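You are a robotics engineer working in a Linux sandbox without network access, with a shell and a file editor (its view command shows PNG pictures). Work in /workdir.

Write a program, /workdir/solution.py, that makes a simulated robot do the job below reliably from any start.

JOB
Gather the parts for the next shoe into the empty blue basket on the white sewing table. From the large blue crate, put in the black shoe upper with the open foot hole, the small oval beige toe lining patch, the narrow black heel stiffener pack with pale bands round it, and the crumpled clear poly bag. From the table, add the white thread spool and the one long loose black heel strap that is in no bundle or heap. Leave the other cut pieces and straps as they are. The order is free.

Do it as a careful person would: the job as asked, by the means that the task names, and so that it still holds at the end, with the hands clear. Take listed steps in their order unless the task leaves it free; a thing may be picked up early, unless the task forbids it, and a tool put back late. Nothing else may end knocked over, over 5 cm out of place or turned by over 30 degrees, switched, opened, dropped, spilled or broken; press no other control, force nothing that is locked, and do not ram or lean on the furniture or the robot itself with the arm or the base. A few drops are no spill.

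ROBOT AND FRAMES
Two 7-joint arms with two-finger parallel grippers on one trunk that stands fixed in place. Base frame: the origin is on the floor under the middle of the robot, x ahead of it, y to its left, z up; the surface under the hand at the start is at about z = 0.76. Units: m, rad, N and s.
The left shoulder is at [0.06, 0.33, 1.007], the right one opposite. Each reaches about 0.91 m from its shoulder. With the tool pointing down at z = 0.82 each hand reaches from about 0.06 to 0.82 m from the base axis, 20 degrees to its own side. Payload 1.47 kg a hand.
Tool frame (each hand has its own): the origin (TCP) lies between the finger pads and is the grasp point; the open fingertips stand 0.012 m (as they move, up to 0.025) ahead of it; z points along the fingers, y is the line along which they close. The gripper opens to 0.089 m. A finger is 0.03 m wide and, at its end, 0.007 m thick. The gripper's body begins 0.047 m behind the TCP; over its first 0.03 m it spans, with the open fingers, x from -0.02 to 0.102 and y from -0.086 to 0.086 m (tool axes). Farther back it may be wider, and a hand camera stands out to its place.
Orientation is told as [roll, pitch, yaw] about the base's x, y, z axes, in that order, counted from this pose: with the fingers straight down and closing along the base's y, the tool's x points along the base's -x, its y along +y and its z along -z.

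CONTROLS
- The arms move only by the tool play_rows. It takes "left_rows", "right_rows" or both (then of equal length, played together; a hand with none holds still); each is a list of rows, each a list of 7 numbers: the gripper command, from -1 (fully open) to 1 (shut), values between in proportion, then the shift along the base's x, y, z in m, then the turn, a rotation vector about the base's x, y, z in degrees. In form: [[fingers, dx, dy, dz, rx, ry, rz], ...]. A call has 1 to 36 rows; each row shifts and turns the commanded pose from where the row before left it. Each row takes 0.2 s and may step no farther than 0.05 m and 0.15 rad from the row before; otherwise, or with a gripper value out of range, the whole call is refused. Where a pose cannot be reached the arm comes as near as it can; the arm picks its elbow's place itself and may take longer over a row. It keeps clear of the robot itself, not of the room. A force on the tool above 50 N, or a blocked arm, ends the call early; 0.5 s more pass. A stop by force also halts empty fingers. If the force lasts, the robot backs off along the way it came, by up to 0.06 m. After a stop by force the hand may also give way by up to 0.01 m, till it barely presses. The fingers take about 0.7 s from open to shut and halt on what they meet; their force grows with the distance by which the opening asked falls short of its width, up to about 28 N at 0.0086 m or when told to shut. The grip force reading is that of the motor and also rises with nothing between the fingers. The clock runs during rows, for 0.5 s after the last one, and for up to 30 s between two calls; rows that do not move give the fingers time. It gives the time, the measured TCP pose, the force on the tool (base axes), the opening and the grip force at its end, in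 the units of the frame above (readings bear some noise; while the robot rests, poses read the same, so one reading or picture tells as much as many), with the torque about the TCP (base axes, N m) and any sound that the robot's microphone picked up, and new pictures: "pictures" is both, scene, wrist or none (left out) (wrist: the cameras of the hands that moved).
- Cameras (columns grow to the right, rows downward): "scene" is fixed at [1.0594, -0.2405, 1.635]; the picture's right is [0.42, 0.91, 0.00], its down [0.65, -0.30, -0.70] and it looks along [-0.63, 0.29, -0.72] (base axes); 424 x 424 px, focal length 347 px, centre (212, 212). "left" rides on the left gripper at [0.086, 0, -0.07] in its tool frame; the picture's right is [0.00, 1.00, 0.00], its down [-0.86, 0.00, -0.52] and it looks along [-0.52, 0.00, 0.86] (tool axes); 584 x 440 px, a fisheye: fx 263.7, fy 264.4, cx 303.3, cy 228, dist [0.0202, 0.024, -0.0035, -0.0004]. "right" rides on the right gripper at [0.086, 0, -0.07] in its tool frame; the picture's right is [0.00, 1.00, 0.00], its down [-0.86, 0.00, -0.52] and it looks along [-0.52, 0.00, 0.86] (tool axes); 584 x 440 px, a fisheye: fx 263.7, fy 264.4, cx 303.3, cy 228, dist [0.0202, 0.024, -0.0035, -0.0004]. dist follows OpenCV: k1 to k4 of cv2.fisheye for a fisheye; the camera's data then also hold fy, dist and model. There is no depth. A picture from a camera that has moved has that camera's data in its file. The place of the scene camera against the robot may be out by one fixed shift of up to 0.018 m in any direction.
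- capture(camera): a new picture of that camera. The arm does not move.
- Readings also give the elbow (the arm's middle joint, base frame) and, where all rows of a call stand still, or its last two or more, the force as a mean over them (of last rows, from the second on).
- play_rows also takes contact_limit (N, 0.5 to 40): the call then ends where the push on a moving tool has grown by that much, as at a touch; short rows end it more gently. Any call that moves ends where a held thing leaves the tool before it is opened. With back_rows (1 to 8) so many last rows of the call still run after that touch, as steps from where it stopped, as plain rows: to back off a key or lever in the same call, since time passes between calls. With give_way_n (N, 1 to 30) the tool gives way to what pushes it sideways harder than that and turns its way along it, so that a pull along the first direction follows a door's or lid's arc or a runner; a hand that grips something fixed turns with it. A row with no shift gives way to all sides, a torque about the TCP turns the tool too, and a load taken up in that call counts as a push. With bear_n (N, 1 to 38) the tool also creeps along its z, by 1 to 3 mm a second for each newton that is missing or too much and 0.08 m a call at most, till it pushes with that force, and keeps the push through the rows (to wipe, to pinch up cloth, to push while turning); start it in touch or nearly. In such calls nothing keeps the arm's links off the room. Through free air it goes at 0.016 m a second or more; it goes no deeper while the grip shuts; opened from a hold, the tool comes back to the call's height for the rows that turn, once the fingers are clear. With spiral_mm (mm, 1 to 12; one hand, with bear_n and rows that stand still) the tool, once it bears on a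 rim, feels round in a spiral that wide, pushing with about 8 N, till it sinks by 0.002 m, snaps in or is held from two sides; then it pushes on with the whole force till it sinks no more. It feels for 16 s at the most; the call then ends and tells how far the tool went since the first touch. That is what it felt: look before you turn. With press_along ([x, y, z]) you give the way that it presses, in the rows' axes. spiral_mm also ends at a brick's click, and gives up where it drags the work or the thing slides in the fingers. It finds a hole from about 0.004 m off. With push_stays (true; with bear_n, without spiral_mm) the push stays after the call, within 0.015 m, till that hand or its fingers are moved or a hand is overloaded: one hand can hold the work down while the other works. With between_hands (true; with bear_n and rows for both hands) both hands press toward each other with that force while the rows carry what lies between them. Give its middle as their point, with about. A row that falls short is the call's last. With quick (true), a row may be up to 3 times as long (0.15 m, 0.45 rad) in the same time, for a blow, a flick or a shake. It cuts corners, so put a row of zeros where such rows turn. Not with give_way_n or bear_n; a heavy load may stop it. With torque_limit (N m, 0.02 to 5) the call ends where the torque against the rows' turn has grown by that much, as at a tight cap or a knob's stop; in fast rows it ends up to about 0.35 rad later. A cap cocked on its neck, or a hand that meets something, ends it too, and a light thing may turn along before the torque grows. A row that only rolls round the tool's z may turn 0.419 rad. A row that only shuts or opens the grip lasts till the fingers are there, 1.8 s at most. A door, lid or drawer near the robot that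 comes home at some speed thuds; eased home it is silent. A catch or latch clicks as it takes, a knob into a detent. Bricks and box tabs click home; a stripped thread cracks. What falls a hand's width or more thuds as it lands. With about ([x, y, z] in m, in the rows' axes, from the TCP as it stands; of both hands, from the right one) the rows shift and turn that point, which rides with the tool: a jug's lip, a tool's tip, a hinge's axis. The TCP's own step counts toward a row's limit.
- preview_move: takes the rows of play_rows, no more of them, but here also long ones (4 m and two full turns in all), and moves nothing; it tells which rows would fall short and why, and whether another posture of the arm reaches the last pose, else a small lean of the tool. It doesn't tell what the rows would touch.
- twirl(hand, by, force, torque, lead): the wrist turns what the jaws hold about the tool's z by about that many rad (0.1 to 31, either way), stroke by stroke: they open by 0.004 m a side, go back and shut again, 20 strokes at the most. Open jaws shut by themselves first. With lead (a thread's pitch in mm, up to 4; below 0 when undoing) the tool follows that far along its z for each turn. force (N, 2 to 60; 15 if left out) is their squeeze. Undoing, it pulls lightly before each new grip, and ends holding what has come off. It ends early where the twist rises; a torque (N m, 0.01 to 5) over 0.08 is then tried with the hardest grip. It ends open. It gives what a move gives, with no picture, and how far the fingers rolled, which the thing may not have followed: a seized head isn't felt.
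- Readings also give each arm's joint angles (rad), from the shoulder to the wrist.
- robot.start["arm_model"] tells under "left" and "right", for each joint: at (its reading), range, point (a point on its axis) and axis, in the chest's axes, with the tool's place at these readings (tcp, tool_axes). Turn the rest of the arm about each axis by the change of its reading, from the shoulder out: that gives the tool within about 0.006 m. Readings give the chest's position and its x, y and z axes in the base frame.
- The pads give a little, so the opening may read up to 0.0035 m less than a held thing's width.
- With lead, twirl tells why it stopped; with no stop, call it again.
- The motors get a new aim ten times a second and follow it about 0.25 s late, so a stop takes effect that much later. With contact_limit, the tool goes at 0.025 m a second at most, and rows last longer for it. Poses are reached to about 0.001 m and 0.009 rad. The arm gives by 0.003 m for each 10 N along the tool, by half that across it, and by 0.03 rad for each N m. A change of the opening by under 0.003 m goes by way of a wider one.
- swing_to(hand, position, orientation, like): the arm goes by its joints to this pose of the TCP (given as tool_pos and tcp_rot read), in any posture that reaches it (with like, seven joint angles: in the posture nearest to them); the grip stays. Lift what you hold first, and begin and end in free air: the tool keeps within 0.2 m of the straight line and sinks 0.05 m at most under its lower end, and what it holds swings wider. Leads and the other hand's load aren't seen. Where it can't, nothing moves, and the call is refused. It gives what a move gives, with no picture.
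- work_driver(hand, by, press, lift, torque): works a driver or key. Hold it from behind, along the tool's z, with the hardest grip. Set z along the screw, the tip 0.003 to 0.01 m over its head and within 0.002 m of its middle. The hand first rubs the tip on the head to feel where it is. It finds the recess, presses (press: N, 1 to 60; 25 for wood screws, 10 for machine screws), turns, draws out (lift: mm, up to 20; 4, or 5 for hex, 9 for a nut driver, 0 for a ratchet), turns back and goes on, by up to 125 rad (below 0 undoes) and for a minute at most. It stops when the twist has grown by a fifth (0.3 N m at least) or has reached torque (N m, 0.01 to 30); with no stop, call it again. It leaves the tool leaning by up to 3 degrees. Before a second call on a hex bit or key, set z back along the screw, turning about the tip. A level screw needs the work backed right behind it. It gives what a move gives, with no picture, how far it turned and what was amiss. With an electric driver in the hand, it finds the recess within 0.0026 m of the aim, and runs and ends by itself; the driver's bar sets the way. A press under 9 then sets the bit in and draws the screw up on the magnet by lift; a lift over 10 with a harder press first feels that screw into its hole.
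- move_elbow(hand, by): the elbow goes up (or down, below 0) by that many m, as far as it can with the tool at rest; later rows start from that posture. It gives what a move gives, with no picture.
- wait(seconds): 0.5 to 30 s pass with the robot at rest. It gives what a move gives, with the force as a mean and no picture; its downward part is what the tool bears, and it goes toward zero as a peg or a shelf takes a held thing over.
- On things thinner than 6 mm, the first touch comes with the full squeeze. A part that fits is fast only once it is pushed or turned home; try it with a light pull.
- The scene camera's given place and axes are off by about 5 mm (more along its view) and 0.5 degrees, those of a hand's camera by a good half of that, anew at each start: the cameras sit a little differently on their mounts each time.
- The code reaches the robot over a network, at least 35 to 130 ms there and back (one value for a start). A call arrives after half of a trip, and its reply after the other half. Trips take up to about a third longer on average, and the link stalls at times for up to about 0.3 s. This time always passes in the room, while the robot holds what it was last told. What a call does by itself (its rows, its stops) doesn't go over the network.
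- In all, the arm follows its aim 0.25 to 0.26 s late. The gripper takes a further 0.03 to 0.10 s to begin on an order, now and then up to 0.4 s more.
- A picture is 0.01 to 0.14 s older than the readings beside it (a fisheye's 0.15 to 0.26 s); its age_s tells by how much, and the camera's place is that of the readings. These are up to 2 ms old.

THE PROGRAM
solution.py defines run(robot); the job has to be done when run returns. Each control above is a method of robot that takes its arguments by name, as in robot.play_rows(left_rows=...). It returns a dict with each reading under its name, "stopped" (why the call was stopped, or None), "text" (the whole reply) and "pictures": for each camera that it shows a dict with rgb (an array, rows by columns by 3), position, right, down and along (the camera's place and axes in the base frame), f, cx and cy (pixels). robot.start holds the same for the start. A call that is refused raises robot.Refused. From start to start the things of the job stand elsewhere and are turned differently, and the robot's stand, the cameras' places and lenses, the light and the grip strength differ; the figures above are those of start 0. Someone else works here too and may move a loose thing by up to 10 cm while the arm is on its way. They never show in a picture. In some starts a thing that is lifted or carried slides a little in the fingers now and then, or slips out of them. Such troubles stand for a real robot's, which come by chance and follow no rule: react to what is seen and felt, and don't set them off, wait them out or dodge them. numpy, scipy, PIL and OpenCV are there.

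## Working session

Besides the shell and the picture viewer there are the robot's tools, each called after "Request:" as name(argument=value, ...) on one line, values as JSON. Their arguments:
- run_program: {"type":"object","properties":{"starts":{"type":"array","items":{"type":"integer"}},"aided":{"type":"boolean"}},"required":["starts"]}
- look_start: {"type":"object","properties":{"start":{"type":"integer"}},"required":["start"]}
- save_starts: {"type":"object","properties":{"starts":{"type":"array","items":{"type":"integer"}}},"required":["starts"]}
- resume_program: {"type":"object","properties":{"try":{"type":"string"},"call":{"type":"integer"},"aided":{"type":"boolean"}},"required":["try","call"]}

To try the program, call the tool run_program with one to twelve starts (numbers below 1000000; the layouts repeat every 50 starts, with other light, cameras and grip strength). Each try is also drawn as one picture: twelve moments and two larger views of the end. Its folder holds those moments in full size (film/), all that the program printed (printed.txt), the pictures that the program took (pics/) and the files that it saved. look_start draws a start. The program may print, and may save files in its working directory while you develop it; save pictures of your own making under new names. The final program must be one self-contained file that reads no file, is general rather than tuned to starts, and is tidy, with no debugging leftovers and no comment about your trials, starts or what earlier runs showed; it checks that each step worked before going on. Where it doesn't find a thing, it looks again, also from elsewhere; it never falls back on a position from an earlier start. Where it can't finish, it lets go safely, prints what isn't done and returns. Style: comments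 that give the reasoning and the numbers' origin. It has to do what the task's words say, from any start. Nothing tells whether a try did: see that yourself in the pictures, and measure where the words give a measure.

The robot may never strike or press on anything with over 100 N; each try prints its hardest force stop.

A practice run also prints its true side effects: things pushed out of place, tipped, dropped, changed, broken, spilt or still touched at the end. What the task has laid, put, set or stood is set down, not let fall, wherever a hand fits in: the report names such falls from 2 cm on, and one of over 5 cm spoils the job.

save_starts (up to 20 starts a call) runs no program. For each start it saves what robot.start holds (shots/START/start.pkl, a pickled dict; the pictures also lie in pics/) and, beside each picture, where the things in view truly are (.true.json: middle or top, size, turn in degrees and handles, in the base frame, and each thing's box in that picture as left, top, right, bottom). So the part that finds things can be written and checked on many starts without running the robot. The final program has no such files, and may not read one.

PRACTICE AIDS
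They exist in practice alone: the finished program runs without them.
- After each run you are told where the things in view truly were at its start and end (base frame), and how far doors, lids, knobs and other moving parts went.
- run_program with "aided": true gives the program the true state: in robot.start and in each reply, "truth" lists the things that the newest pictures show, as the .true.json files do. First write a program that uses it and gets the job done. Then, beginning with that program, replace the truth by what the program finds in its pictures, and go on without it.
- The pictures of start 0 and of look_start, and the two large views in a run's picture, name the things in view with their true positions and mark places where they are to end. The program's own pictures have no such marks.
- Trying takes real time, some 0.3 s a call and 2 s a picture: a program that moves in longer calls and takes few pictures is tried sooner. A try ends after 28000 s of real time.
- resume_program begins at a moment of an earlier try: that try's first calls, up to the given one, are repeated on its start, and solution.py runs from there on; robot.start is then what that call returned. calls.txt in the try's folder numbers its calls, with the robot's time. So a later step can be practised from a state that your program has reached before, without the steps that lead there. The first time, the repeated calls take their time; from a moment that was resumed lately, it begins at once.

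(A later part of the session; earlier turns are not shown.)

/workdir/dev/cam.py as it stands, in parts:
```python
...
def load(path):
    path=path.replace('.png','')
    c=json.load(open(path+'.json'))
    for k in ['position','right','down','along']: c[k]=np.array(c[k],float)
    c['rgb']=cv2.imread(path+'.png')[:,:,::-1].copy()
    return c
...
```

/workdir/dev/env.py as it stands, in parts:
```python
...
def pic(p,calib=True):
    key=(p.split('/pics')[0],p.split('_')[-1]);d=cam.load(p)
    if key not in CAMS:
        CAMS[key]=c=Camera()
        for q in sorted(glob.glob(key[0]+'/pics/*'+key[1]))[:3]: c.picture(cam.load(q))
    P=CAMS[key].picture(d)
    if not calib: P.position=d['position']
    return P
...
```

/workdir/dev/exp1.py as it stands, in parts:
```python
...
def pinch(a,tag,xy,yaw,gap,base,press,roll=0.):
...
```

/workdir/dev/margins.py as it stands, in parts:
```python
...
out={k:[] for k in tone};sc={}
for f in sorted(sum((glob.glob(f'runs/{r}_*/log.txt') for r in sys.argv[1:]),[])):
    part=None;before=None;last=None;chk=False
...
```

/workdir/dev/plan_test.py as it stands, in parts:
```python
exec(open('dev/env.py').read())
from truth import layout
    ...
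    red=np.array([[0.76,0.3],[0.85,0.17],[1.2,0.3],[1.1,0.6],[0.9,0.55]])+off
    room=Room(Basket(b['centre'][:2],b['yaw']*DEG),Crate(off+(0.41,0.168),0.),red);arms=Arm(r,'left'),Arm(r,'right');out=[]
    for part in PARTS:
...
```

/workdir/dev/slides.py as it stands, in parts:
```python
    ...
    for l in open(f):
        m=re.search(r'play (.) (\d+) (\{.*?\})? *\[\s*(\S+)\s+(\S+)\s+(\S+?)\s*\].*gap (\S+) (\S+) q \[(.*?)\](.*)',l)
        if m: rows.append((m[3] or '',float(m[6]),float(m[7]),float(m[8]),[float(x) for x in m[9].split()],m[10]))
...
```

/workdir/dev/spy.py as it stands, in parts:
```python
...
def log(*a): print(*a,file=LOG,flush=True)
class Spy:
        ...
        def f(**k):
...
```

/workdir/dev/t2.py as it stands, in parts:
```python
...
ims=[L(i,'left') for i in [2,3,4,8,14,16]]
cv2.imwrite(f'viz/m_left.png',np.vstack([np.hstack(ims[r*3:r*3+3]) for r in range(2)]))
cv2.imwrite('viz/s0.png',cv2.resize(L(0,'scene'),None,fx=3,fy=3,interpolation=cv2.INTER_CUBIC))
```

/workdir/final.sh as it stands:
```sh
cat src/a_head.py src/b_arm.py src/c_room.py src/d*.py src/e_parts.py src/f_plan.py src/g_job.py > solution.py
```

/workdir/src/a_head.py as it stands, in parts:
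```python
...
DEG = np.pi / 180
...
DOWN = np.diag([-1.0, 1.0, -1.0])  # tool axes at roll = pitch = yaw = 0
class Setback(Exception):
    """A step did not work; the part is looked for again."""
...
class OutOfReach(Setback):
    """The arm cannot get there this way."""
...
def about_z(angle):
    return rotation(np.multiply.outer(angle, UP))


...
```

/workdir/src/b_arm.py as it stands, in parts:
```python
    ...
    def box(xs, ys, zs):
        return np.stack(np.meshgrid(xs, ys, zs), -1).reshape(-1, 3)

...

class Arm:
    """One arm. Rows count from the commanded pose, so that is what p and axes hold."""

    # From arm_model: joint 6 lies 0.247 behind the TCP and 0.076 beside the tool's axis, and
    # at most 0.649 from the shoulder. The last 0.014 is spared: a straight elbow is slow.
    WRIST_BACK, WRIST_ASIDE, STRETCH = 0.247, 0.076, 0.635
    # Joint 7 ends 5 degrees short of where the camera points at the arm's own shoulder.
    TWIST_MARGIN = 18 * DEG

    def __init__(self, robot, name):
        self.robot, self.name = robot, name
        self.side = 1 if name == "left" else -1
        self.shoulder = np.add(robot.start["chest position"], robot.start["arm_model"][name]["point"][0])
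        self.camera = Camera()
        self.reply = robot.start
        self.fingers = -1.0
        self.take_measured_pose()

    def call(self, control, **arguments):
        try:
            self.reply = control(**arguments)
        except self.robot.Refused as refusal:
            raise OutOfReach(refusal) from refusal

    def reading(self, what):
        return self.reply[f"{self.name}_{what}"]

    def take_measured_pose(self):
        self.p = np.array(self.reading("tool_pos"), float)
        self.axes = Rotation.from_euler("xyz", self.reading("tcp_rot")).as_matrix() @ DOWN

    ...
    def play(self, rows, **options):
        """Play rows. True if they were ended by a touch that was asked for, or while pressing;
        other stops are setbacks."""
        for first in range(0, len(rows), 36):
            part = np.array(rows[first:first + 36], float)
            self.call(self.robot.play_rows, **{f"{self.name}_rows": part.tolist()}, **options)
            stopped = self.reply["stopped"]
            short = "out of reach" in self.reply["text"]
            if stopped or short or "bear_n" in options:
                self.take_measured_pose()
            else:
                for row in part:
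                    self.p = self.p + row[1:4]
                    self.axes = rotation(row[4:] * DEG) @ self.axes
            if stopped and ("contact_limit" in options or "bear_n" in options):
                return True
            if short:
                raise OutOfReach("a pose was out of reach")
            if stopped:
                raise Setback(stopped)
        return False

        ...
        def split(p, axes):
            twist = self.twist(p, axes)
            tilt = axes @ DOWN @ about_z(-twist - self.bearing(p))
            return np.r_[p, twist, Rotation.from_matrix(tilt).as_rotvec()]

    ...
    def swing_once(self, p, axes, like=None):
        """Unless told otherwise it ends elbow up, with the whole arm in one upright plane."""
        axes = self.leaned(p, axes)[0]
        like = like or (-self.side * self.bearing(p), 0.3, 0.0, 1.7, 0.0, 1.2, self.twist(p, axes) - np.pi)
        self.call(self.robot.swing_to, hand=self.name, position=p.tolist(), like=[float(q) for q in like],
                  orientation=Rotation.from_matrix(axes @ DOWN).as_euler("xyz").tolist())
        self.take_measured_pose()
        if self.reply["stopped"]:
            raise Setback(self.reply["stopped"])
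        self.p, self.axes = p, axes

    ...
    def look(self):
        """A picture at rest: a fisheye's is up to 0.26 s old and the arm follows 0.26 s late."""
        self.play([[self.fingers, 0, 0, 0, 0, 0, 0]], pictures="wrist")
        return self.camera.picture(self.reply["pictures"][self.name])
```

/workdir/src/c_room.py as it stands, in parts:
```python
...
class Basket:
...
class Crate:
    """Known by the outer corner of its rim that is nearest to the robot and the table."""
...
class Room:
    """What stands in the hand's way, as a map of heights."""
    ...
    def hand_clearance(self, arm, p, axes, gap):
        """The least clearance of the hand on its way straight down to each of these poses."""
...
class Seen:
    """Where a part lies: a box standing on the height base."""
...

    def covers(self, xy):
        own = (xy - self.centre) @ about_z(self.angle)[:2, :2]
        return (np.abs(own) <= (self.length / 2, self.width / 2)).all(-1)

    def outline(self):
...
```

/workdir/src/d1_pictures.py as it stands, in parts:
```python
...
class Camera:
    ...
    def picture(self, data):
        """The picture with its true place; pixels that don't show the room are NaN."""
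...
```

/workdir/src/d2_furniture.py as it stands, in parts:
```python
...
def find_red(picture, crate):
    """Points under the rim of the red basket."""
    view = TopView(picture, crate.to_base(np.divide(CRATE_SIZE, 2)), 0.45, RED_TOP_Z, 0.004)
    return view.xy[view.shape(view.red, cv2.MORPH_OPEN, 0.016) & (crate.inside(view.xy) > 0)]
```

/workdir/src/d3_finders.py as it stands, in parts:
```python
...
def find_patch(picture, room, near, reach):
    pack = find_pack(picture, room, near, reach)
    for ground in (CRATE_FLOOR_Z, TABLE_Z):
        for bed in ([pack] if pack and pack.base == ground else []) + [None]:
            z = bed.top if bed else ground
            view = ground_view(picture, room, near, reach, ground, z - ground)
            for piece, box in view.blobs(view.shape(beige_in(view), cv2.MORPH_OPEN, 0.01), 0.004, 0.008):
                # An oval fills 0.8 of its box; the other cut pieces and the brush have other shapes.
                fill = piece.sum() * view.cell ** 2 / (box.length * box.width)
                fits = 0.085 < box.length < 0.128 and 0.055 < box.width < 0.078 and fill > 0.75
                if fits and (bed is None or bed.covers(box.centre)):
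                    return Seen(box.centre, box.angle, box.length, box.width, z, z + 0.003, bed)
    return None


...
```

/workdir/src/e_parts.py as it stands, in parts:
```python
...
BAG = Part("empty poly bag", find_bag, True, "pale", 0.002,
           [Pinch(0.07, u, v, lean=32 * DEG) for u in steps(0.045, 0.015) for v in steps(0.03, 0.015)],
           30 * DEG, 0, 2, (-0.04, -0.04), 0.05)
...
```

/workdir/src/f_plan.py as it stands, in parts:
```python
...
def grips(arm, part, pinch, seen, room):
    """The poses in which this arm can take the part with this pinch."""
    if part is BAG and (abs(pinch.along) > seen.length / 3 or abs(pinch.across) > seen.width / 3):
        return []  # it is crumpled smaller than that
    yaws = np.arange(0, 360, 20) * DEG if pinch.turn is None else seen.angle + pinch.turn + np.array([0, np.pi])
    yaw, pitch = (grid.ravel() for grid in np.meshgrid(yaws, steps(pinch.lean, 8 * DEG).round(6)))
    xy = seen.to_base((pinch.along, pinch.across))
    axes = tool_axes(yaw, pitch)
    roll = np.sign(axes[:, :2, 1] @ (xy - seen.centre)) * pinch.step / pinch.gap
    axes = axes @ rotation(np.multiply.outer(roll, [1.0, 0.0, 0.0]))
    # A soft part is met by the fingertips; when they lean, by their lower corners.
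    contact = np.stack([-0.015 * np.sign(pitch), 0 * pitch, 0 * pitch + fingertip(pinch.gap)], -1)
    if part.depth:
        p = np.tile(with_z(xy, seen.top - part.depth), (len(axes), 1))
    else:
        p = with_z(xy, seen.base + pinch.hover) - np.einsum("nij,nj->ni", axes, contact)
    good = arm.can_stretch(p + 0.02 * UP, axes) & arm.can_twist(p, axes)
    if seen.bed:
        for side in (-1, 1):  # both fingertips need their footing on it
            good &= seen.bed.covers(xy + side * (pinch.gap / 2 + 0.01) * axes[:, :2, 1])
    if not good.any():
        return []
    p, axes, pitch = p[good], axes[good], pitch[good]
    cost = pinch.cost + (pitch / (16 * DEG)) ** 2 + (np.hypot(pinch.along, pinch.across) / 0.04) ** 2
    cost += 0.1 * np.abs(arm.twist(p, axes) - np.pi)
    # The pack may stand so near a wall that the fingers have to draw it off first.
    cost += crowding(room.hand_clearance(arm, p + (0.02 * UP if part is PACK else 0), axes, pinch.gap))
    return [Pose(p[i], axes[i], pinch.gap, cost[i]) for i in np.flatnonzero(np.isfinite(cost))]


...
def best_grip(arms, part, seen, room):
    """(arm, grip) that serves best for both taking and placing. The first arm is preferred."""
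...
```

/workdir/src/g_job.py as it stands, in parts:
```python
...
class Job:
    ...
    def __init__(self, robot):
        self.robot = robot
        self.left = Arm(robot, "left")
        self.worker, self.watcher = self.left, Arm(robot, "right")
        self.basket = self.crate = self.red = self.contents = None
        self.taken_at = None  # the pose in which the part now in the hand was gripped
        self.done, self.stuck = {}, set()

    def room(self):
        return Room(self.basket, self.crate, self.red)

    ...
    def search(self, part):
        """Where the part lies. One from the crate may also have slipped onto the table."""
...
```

```bash
cd /workdir && python3 - <<'E'
def sub(p,*pairs):
    s=open(p).read()
    for a,b in pairs:
        assert a in s,(p,a)
        s=s.replace(a,b)
    open(p,'w').write(s)
sub('src/c_room.py',('''    def covers(self, xy):
        own = (xy - self.centre) @ about_z(self.angle)[:2, :2]
        return (np.abs(own) <= (self.length / 2, self.width / 2)).all(-1)
''','''    def beyond(self, xy):
        """Distance beyond the box's sides; 0 inside it."""
        own = (xy - self.centre) @ about_z(self.angle)[:2, :2]
        return (np.abs(own) - (self.length / 2, self.width / 2)).max(-1).clip(0)
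'''))
sub('src/d3_finders.py',("bed.covers(box.centre)","bed.beyond(box.centre) == 0"))
sub('src/f_plan.py',('''    if part is BAG and (abs(pinch.along) > seen.length / 3 or abs(pinch.across) > seen.width / 3):
        return []  # it is crumpled smaller than that
''',''),('''    if seen.bed:
        for side in (-1, 1):  # both fingertips need their footing on it
            good &= seen.bed.covers(xy + side * (pinch.gap / 2 + 0.01) * axes[:, :2, 1])
''','''    footing = xy + np.multiply.outer([-1, 1], axes[:, :2, 1]) * (pinch.gap / 2 + 0.01)  # of the two fingertips
    if seen.bed:
        good &= seen.bed.beyond(footing).max(0) == 0
'''),("    p, axes, pitch = p[good], axes[good], pitch[good]\n","    p, axes, pitch, footing = p[good], axes[good], pitch[good], footing[:, good]\n"),
("    # The pack may stand so near","    if part is BAG:  # a fingertip beside it could rake in one of the cut pieces\n        cost += (seen.beyond(footing).max(0) / 0.004) ** 2\n    # The pack may stand so near"))
# one shared reply for both arms
sub('src/b_arm.py',('''class Arm:
''','''class Link:
    """The robot and its latest reply, which holds the readings of both arms."""

    def __init__(self, robot):
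        self.robot, self.reply = robot, robot.start

    def call(self, control, **arguments):
        try:
            self.reply = getattr(self.robot, control)(**arguments)
        except self.robot.Refused as refusal:
            raise OutOfReach(refusal) from refusal
        return self.reply


class Arm:
'''),('''    def __init__(self, robot, name):
        self.robot, self.name = robot, name
''','''    def __init__(self, link, name):
        self.link, self.name = link, name
'''),('''        self.shoulder = np.add(robot.start["chest position"], robot.start["arm_model"][name]["point"][0])
''','''        start = link.robot.start
        self.shoulder = np.add(start["chest position"], start["arm_model"][name]["point"][0])
'''),("        self.reply = robot.start\n        self.fingers","        self.fingers"),('''    def call(self, control, **arguments):
        try:
            self.reply = control(**arguments)
        except self.robot.Refused as refusal:
            raise OutOfReach(refusal) from refusal

''',''),('return self.reply[f"{self.name}_{what}"]','return self.link.reply[f"{self.name}_{what}"]'),
('''            self.call(self.robot.play_rows, **{f"{self.name}_rows": part.tolist()}, **options)
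            stopped = self.reply["stopped"]
            short = "out of reach" in self.reply["text"]
''','''            reply = self.link.call("play_rows", **{f"{self.name}_rows": part.tolist()}, **options)
            stopped, short = reply["stopped"], "out of reach" in reply["text"]
'''),('''        self.call(self.robot.swing_to, hand=self.name, position=p.tolist(), like=[float(q) for q in like],
                  orientation=Rotation.from_matrix(axes @ DOWN).as_euler("xyz").tolist())
        self.take_measured_pose()
        if self.reply["stopped"]:
            raise Setback(self.reply["stopped"])
''','''        reply = self.link.call("swing_to", hand=self.name, position=p.tolist(), like=[float(q) for q in like],
                               orientation=Rotation.from_matrix(axes @ DOWN).as_euler("xyz").tolist())
        self.take_measured_pose()
        if reply["stopped"]:
            raise Setback(reply["stopped"])
'''),('self.camera.picture(self.reply["pictures"][self.name])','self.camera.picture(self.link.reply["pictures"][self.name])'))
sub('src/g_job.py',('''        self.left = Arm(robot, "left")
        self.worker, self.watcher = self.left, Arm(robot, "right")
''','''        link = Link(robot)
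        self.left = Arm(link, "left")
        self.worker, self.watcher = self.left, Arm(link, "right")
'''))
sub('dev/plan_test.py',("Arm(r,'left'),Arm(r,'right')","Arm(Link(r),'left'),Arm(Link(r),'right')"))
E
grep -n "covers\|self\.reply\b" src/*.py | cut -c1-120
cat > dev/bag_test.py <<'E'
exec(open('dev/env.py').read())
import re
class Rb: pass
for d in sorted(glob.glob('runs/03[89]_*')):
    L=open(d+'/log.txt').read().split('\n');cr=[l for l in L if 'CRATE' in l][0];c=np.array(re.search(r'\[(.*?)\]',cr).group(1).split(),float)
    r=Rb();r.start=pickle.load(open(f'shots/{int(d[14:])%50}/start.pkl','rb'));crate=Crate(c,0.)
    red=find_red(pic(d+'/pics/'+sorted(f for f in __import__("os").listdir(d+'/pics') if f.endswith('left.png'))[2]),crate)
    bl=[l for l in L if 'BASKET' in l][-1];m=re.search(r'\[(.*?)\] (\S+)',bl);room=Room(Basket(np.array(m.group(1).split(),float),float(m.group(2))*DEG),crate,red)
    out=[]
    for l in [l for l in L if 'FIND empty poly bag (' in l][-2:]:
        v=[float(x) for x in re.findall(r'-?\d+\.?\d*',l.replace('float64',''))];s=Seen(np.array(v[:2]),v[2]*DEG,v[3],v[4],0.659,0.712)
        arm,g=best_grip((Arm(Link(r),'left'),),BAG,s,room)
        tips=np.array([(g.p+g.axes@(0,k*0.035,0.018))[:2] for k in(-1,1)])
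        out.append('v %.3f out %.3f lean %2.0f clr %.3f cost %.1f'%((tips-c)[:,1].max(),s.beyond(tips).max(),np.degrees(np.arccos(-g.axes[2,2])),room.hand_clearance(arm,g.p[None],g.axes[None],g.gap)[0],g.cost))
    print(d[14:],' | '.join(out))
E
python3 dev/bag_test.py
```

```text
src/b_arm.py:34:        self.robot, self.reply = robot, robot.start
src/b_arm.py:38:            self.reply = getattr(self.robot, control)(**arguments)
src/b_arm.py:41:        return self.reply
357 v 0.219 out 0.000 lean  0 clr 0.008 cost 5.3 | v 0.202 out 0.000 lean 24 clr 0.017 cost 6.4
368 v 0.221 out 0.000 lean 24 clr 0.018 cost 5.5 | v 0.192 out 0.000 lean 24 clr 0.018 cost 5.6
375 v 0.207 out 0.000 lean 24 clr 0.026 cost 5.8 | v 0.202 out 0.000 lean 16 clr 0.014 cost 5.5
378 v 0.207 out 0.000 lean 16 clr 0.014 cost 4.8 | v 0.197 out 0.000 lean 16 clr 0.016 cost 5.4
400 v 0.213 out 0.000 lean  0 clr 0.009 cost 5.5 | v 0.208 out 0.000 lean 24 clr 0.022 cost 5.9
402 v 0.220 out 0.000 lean  0 clr 0.017 cost 4.0 | v 0.219 out 0.000 lean 16 clr 0.014 cost 5.3
404 v 0.213 out 0.000 lean 24 clr 0.020 cost 6.0 | v 0.192 out 0.000 lean 24 clr 0.008 cost 7.1
405 v 0.193 out 0.000 lean 24 clr 0.017 cost 5.9 | v 0.185 out 0.000 lean 24 clr 0.017 cost 6.4
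406 v 0.212 out 0.000 lean  0 clr 0.011 cost 4.8 | v 0.208 out 0.000 lean 24 clr 0.022 cost 5.9
408 v 0.205 out 0.000 lean 16 clr 0.012 cost 5.7 | v 0.199 out 0.000 lean 24 clr 0.020 cost 6.0
410 v 0.215 out 0.000 lean 24 clr 0.026 cost 5.8 | v 0.221 out 0.000 lean 24 clr 0.014 cost 6.7
414 v 0.212 out 0.000 lean 24 clr 0.023 cost 5.8 | v 0.190 out 0.000 lean 24 clr 0.013 cost 6.9
421 v 0.215 out 0.000 lean 24 clr 0.018 cost 6.2 | v 0.193 out 0.000 lean 24 clr 0.009 cost 7.7
429 v 0.217 out 0.000 lean 16 clr 0.013 cost 5.6 | v 0.202 out 0.000 lean 24 clr 0.016 cost 6.4
```

```bash
cd /workdir && ls && cat mk.sh final.sh && wc -l src/* && ls runs | tail -5
```

```text
__pycache__
dev
final.sh
mk.sh
mk0.sh
pics
runs
shots
solution.py
src
src_028
src_036
src_038_debug
start0
viz
cat src/a_head.py src/b_arm.py src/c_room.py src/d*.py src/e_parts.py src/f_plan.py src/g_job.py dev/spy.py $1 > solution.py
cat src/a_head.py src/b_arm.py src/c_room.py src/d*.py src/e_parts.py src/f_plan.py src/g_job.py > solution.py
   80 src/a_head.py
  215 src/b_arm.py
  125 src/c_room.py
  162 src/d1_pictures.py
   57 src/d2_furniture.py
  190 src/d3_finders.py
   64 src/e_parts.py
  104 src/f_plan.py
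  307 src/g_job.py
 1304 total
039_start408
039_start410
039_start414
039_start421
039_start429
```

```bash
cd /workdir && cat src/a_head.py src/b_arm.py src/c_room.py
```

```text
"""Gather the six parts for the next shoe into the blue basket on the sewing table.

Each part goes through the same steps: find it with a hand camera, choose an arm, a grip and
a place in the basket that leave the hand clear of the walls, look once more from just above
it, take it, set it down by touch, and check in a picture that it lies in the basket. One arm
works at a time; the other stands aside and watches the basket, which is light and may move.

Lengths are in m, angles in rad, places in the robot's base frame. The sizes of the parts and
the furniture are measured ones; where they stand is always taken from the pictures.
"""
from dataclasses import dataclass
from functools import partial

import cv2
import numpy as np
from scipy import ndimage, optimize
from scipy.spatial.transform import Rotation

TABLE_Z = 0.76
BASKET_FLOOR_Z, BASKET_RIM_Z = 0.765, 0.867
BASKET_FLOOR, BASKET_MOUTH, BASKET_RIM = (0.1375, 0.0975), (0.165, 0.125), (0.183, 0.143)  # half sizes
CRATE_FLOOR_Z, CRATE_RIM_Z = 0.659, 0.722  # its floor is the top of the boards stacked in it
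CRATE_SIZE = (0.78, 0.568)
CRATE_WALL = 0.037  # width of the crate's rim
ON_RIM = (CRATE_RIM_Z - CRATE_FLOOR_Z) / 2  # by which a thing's middle is raised with one end on that rim
RED_TOP_Z = 0.825  # the red basket that leans over the crate's far end

RIGHT_SIDE = np.array([0.45, -0.15]), 0.35  # middle and reach of the search for the basket
SAFE_Z = 1.0  # the fingertips pass 0.06 over the basket's rim even where a swing sinks by 0.05
OPEN = 0.089
DEG = np.pi / 180
UP = np.array([0.0, 0.0, 1.0])
DOWN = np.diag([-1.0, 1.0, -1.0])  # tool axes at roll = pitch = yaw = 0


class Setback(Exception):
    """A step did not work; the part is looked for again."""


class DeadEnd(Setback):
    """Trying again right away would not help."""


class OutOfReach(Setback):
    """The arm cannot get there this way."""


def heading(angle):
    """Level unit vector(s) at this angle from the base's x."""
    return np.stack([np.cos(angle), np.sin(angle)], -1)


def with_z(xy, z):
    xy = np.asarray(xy, float)
    return np.concatenate([xy, np.broadcast_to(z, xy.shape[:-1])[..., None]], -1)


def steps(limit, step):
    """From -limit to limit."""
    return np.arange(-limit, limit + step / 2, step)


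def rotation(vector):
    return Rotation.from_rotvec(vector).as_matrix()


def about_z(angle):
    return rotation(np.multiply.outer(angle, UP))


def placed(uv, centre, angle):
    """Level points of a thing's own axes in the base frame."""
    return centre + np.asarray(uv) @ about_z(angle)[:2, :2].T


def tool_axes(yaw, pitch=0.0):
    """Fingers down; a positive pitch swings their tips toward the side of the hand's camera."""
    return about_z(yaw) @ rotation(np.multiply.outer(pitch, [0.0, 1.0, 0.0])) @ DOWN


# ---------------------------------------------------------------------------------- the arms

def fingertip(gap):
    """How far the fingertips stand ahead of the TCP; measured by touching the table."""
    return float(np.interp(gap, [0, 0.02, 0.04, 0.06, OPEN], [0.0244, 0.0255, 0.024, 0.021, 0.0144]))


def hand_points(gap):
    """Points on the outside of the hand, in tool axes."""
    def box(xs, ys, zs):
        return np.stack(np.meshgrid(xs, ys, zs), -1).reshape(-1, 3)

    def both(y):
        return [-y, y]

    # The fingertips are meant to touch what the part lies on, so their last 0.015 is left out.
    knuckle = np.interp(gap, [0, 0.04, OPEN], [0.052, 0.072, 0.086])
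    behind = np.interp(gap, [0, 0.04, OPEN], [0.04, 0.047, 0.06])
    return np.vstack([
        box(both(0.015), both(gap / 2 + 0.008), [fingertip(gap) - 0.015]),
        box(both(0.015), both(gap / 2 + 0.022), [-0.015]),
        box(both(0.018), both(knuckle - 0.012), [0.015 - behind]),
        box(both(0.018), both(knuckle), [-behind]),
        box([-0.02, 0.033], [-0.052, 0, 0.052], [-0.047, -0.1]),  # body
        box([0.071, 0.104], both(0.017), [-0.052, -0.09]),  # camera
        box([-0.057], both(0.022), [-0.078, -0.115]),  # connector box opposite the camera
        box(both(0.04), both(0.04), [-0.15, -0.2])])  # wrist


class Link:
    """The robot and its latest reply, which holds the readings of both arms."""

    def __init__(self, robot):
        self.robot, self.reply = robot, robot.start

    def call(self, control, **arguments):
        try:
            self.reply = getattr(self.robot, control)(**arguments)
        except self.robot.Refused as refusal:
            raise OutOfReach(refusal) from refusal
        return self.reply


class Arm:
    """One arm. Rows count from the commanded pose, so that is what p and axes hold."""

    # From arm_model: joint 6 lies 0.247 behind the TCP and 0.076 beside the tool's axis, and
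    # at most 0.649 from the shoulder. The last 0.014 is spared: a straight elbow is slow.
    WRIST_BACK, WRIST_ASIDE, STRETCH = 0.247, 0.076, 0.635
    # Joint 7 ends 5 degrees short of where the camera points at the arm's own shoulder.
    TWIST_MARGIN = 18 * DEG

    def __init__(self, link, name):
        self.link, self.name = link, name
        self.side = 1 if name == "left" else -1
        start = link.robot.start
        self.shoulder = np.add(start["chest position"], start["arm_model"][name]["point"][0])
        self.camera = Camera()
        self.fingers = -1.0
        self.take_measured_pose()

    def reading(self, what):
        return self.link.reply[f"{self.name}_{what}"]

    def take_measured_pose(self):
        self.p = np.array(self.reading("tool_pos"), float)
        self.axes = Rotation.from_euler("xyz", self.reading("tcp_rot")).as_matrix() @ DOWN

    def bearing(self, p):
        return np.arctan2(p[..., 1] - self.shoulder[1], p[..., 0] - self.shoulder[0])

    def twist(self, p, axes):
        """The hand's yaw counted from the stop of joint 7: 0 to 2 pi."""
        turn = axes @ DOWN
        yaw = np.arctan2(turn[..., 1, 0] - turn[..., 0, 1], turn[..., 0, 0] + turn[..., 1, 1])
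        return (yaw - self.bearing(p)) % (2 * np.pi)

    def can_twist(self, p, axes):
        return np.abs(self.twist(p, axes) - np.pi) < np.pi - self.TWIST_MARGIN

    def can_stretch(self, p, axes):
        z = axes[..., 2]
        wrist = p - self.WRIST_BACK * z - self.shoulder
        along = (wrist * z).sum(-1)
        across = np.linalg.norm(wrist - along[..., None] * z, axis=-1)
        return np.hypot(across - self.WRIST_ASIDE, along) <= self.STRETCH

    def leaned(self, p, axes):
        """The axes with the fingers swung outward just enough to reach p, and by how much."""
        hinge = with_z(heading(self.bearing(p) - np.pi / 2), 0.0)
        lean = np.zeros(p.shape[:-1])
        new = axes
        for _ in range(25):
            short = ~self.can_stretch(p, new)
            if not short.any():
                break
            lean = lean + short * 2 * DEG
            new = rotation(hinge * lean[..., None]) @ axes
        return new, lean

    def play(self, rows, **options):
        """Play rows. True if they were ended by a touch that was asked for, or while pressing;
        other stops are setbacks."""
        for first in range(0, len(rows), 36):
            part = np.array(rows[first:first + 36], float)
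            reply = self.link.call("play_rows", **{f"{self.name}_rows": part.tolist()}, **options)
            stopped, short = reply["stopped"], "out of reach" in reply["text"]
            if stopped or short or "bear_n" in options:
                self.take_measured_pose()
            else:
                for row in part:
                    self.p = self.p + row[1:4]
                    self.axes = rotation(row[4:] * DEG) @ self.axes
            if stopped and ("contact_limit" in options or "bear_n" in options):
                return True
            if short:
                raise OutOfReach("a pose was out of reach")
            if stopped:
                raise Setback(stopped)
        return False

    def rows_through(self, poses, step):
        """Rows along straight lines. The hand turns the way round that spares joint 7's stop."""
        def split(p, axes):
            twist = self.twist(p, axes)
            tilt = axes @ DOWN @ about_z(-twist - self.bearing(p))
            return np.r_[p, twist, Rotation.from_matrix(tilt).as_rotvec()]

        rows, p, axes = [], self.p, self.axes
        for goal in poses:
            start, end = split(p, axes), split(*goal)
            change, way = end - start, np.linspace(start, end, 21)
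            # The yaw changes fastest where the way passes nearest to the shoulder.
            turn = 20 * np.abs(np.diff(way[:, 3] + self.bearing(way))).max() + np.linalg.norm(change[4:])
            count = int(np.ceil(max(np.linalg.norm(change[:3]) / step, turn / 0.12) - 1e-3))
            for state in np.linspace(start, end, count + 1)[1:]:
                new = rotation(state[4:]) @ tool_axes(state[3] + self.bearing(state))
                turned = Rotation.from_matrix(new @ axes.T).as_rotvec()
                rows.append([self.fingers, *(state[:3] - p), *(turned / DEG)])
                p, axes = state[:3], new
        return rows

    def move(self, *poses, step=0.04):
        """Go through these (position, axes), leaning where the arm is too short for them."""
        self.play(self.rows_through([(p, self.leaned(p, axes)[0]) for p, axes in poses], step))

    def reach(self, p, axes):
        """Take the empty hand there. Rows let the elbow drift round till a joint is at its
        stop, while a swing puts it back, so the swing is the first choice."""
        try:
            self.swing(with_z(p[:2], max(p[2], SAFE_Z)), axes)
        except OutOfReach:
            self.glide(with_z(p[:2], max(p[2], SAFE_Z)), axes)
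        self.move((p, axes))

    def carry(self, p, axes):
        """Take a load there: in straight lines if the arm can, since they shake it least."""
        try:
            self.glide(p, axes)
        except OutOfReach:
            self.swing(p + 0.05 * UP, axes)
            self.move((p, axes))

    def glide(self, p, axes):
        """Up to that height, and across."""
        self.move((with_z(self.p[:2], max(self.p[2], p[2])), self.axes), (p, axes))

    def swing(self, p, axes, like=None):
        """Go by the joints, by way of a pose near the trunk: a wide arc meets the sewing machine."""
        if self.p[2] < SAFE_Z - 0.005:
            self.move((with_z(self.p[:2], SAFE_Z), self.axes))
        if abs(self.bearing(p) - self.bearing(self.p)) > 30 * DEG:
            far = max(p, self.p, key=lambda q: np.linalg.norm((q - self.shoulder)[:2]))
            near = with_z(self.shoulder[:2] + 0.35 * heading(self.bearing(far)), SAFE_Z + 0.08)
            if np.linalg.norm((far - self.shoulder)[:2]) > 0.45:
                self.swing_once(near, tool_axes(self.bearing(near) + np.pi))
        self.swing_once(p, axes, like)

    def swing_once(self, p, axes, like=None):
        """Unless told otherwise it ends elbow up, with the whole arm in one upright plane."""
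        axes = self.leaned(p, axes)[0]
        like = like or (-self.side * self.bearing(p), 0.3, 0.0, 1.7, 0.0, 1.2, self.twist(p, axes) - np.pi)
        reply = self.link.call("swing_to", hand=self.name, position=p.tolist(), like=[float(q) for q in like],
                               orientation=Rotation.from_matrix(axes @ DOWN).as_euler("xyz").tolist())
        self.take_measured_pose()
        if reply["stopped"]:
            raise Setback(reply["stopped"])
        self.p, self.axes = p, axes

    def is_over(self, pose):
        """Whether the hand stands above this pose, to within 0.03 and 25 degrees."""
        return (np.linalg.norm((self.p - pose.p)[:2]) < 0.03
                and np.trace(self.axes @ pose.axes.T) > 1 + 2 * np.cos(25 * DEG))

    def feel(self, *poses, limit):
        """Go slowly through these poses. True if the hand felt limit N and stopped there."""
        return self.play(self.rows_through(poses, 0.005), contact_limit=limit)

    def lower(self, z, limit):
        return self.feel((with_z(self.p[:2], z), self.axes), limit=limit)

    def set_gap(self, gap):
        """The fingers go there during the next rows."""
        self.fingers = 1 - 2 * gap / OPEN

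    def grip(self, gap, rows=1, **options):
        self.set_gap(gap)
        return self.play([[self.fingers, 0, 0, 0, 0, 0, 0]] * rows, **options)

    def look(self):
        """A picture at rest: a fisheye's is up to 0.26 s old and the arm follows 0.26 s late."""
        self.play([[self.fingers, 0, 0, 0, 0, 0, 0]], pictures="wrist")
        return self.camera.picture(self.link.reply["pictures"][self.name])


# ---------------------------------------------------------------------------------- the room

class Basket:
    def __init__(self, centre, angle):
        self.centre, self.angle = np.array(centre, float), angle
        # Signs of the spool's end and the pack's side. That side is the one nearer to the left
        # shoulder, since only the left arm reaches into the crate and it cannot tip the pack
        # much; the spool gets the farther end for the same reason.
        self.layout = np.array([-1, 1]) * np.sign(self.to_own((0.06, 0.33)))

    def follow(self, fit):
        """Take the place of a newer fit. The two ends look alike, so the smaller turn counts."""
        self.centre = fit.centre
        self.angle += (fit.angle - self.angle + np.pi / 2) % np.pi - np.pi / 2

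    def to_base(self, uv):
        """From the basket's own axes (u along it, v across it)."""
        return placed(uv, self.centre, self.angle)

    def to_own(self, xy):
        return (np.asarray(xy) - self.centre) @ about_z(self.angle)[:2, :2]

    def outside(self, xy, half, radius=0.03):
        """Distance outside a rounded rectangle of this half size; negative inside it."""
        over = np.abs(self.to_own(xy)) - half + radius
        return np.linalg.norm(np.maximum(over, 0), axis=-1) + np.minimum(over.max(-1), 0) - radius


class Crate:
    """Known by the outer corner of its rim that is nearest to the robot and the table."""

    def __init__(self, corner, angle):
        self.corner, self.angle = np.array(corner, float), angle

    def to_base(self, uv):
        return placed(uv, self.corner, self.angle)

    def to_own(self, xy):
        return (np.asarray(xy) - self.corner) @ about_z(self.angle)[:2, :2]

    def inside(self, xy):
        """Distance inside the rim's outer edge."""
        own = self.to_own(xy)
        return np.minimum(own, CRATE_SIZE - own).min(-1)

    def on_table(self, xy):
        """The table runs along the crate. Its far corner, under the sewing machine, is left out."""
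        u, v = np.moveaxis(self.to_own(xy), -1, 0)
        return (u > -0.25) & (v < -0.035) & ((u < 0.2) | (v > -0.4))


class Room:
    """What stands in the hand's way, as a map of heights."""
    CELL, ORIGIN, SHAPE = 0.004, np.array([0.0, -0.8]), (280, 450)
    LEVELS = np.arange(0.665, 0.88, 0.005)

    def __init__(self, basket, crate, red):
        self.basket, self.crate = basket, crate
        cells = self.ORIGIN + self.CELL * np.moveaxis(np.indices(self.SHAPE), 0, -1)
        height = np.full(self.SHAPE, TABLE_Z)
        inside = crate.inside(cells)
        height[inside > -0.02] = CRATE_RIM_Z
        height[inside > CRATE_WALL] = CRATE_FLOOR_Z
        under_red = np.zeros(self.SHAPE, np.uint8)
        if len(red):
            cv2.fillConvexPoly(under_red, cv2.convexHull(self.cell(red)[:, ::-1].astype(np.int32)), 1)
        height[under_red > 0] = RED_TOP_Z
        flare = np.interp(basket.outside(cells, BASKET_FLOOR), [0, BASKET_MOUTH[0] - BASKET_FLOOR[0]],
                          [BASKET_FLOOR_Z, BASKET_RIM_Z])
        under_blue = basket.outside(cells, BASKET_RIM) < 0
        height = np.where(under_blue, flare, height)
        self.free = np.array([self.distances(height > z + 1e-6) for z in self.LEVELS])
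        self.open_sky = self.distances(under_blue | (under_red > 0))

    def cell(self, xy):
        return np.round((xy - self.ORIGIN) / self.CELL).astype(int).clip(0, np.array(self.SHAPE) - 1)

    def distances(self, taken):
        return cv2.distanceTransform((~taken).astype(np.uint8), cv2.DIST_L2, 5).clip(0, 100) * self.CELL

    def from_rims(self, xy):
        """Level distance to the nearest place that has a basket's rim over it."""
        cell = self.cell(xy)
        return self.open_sky[cell[..., 0], cell[..., 1]]

    def clearance(self, points):
        """Level distance from each point to whatever reaches up to its height."""
        cell = self.cell(points[..., :2])
        level = (np.searchsorted(self.LEVELS, points[..., 2] - 0.002) - 1).clip(0)
        return self.free[level, cell[..., 0], cell[..., 1]]

    def hand_clearance(self, arm, p, axes, gap):
        """The least clearance of the hand on its way straight down to each of these poses."""
        points, least = hand_points(gap), np.inf
        for rise in (0.0, 0.04, 0.08):
            above = p + rise * UP
            turned = np.einsum("nij,kj->nki", arm.leaned(above, axes)[0], points)
            least = np.minimum(least, self.clearance(above[:, None] + turned).min(-1))
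        return least


@dataclass
class Seen:
    """Where a part lies: a box standing on the height base."""
    centre: np.ndarray
    angle: float
    length: float
    width: float
    base: float
    top: float
    bed: object = None  # the Seen of the other part that it lies on, if any

    def to_base(self, uv):
        return placed(uv, self.centre, self.angle)

    def beyond(self, xy):
        """Distance beyond the box's sides; 0 inside it."""
        own = (xy - self.centre) @ about_z(self.angle)[:2, :2]
        return (np.abs(own) - (self.length / 2, self.width / 2)).max(-1).clip(0)

    def outline(self):
        grid = np.stack(np.meshgrid(np.linspace(-0.5, 0.5, 7), [-0.5, 0, 0.5]), -1).reshape(-1, 2)
        return self.to_base(grid * (self.length, self.width))
```

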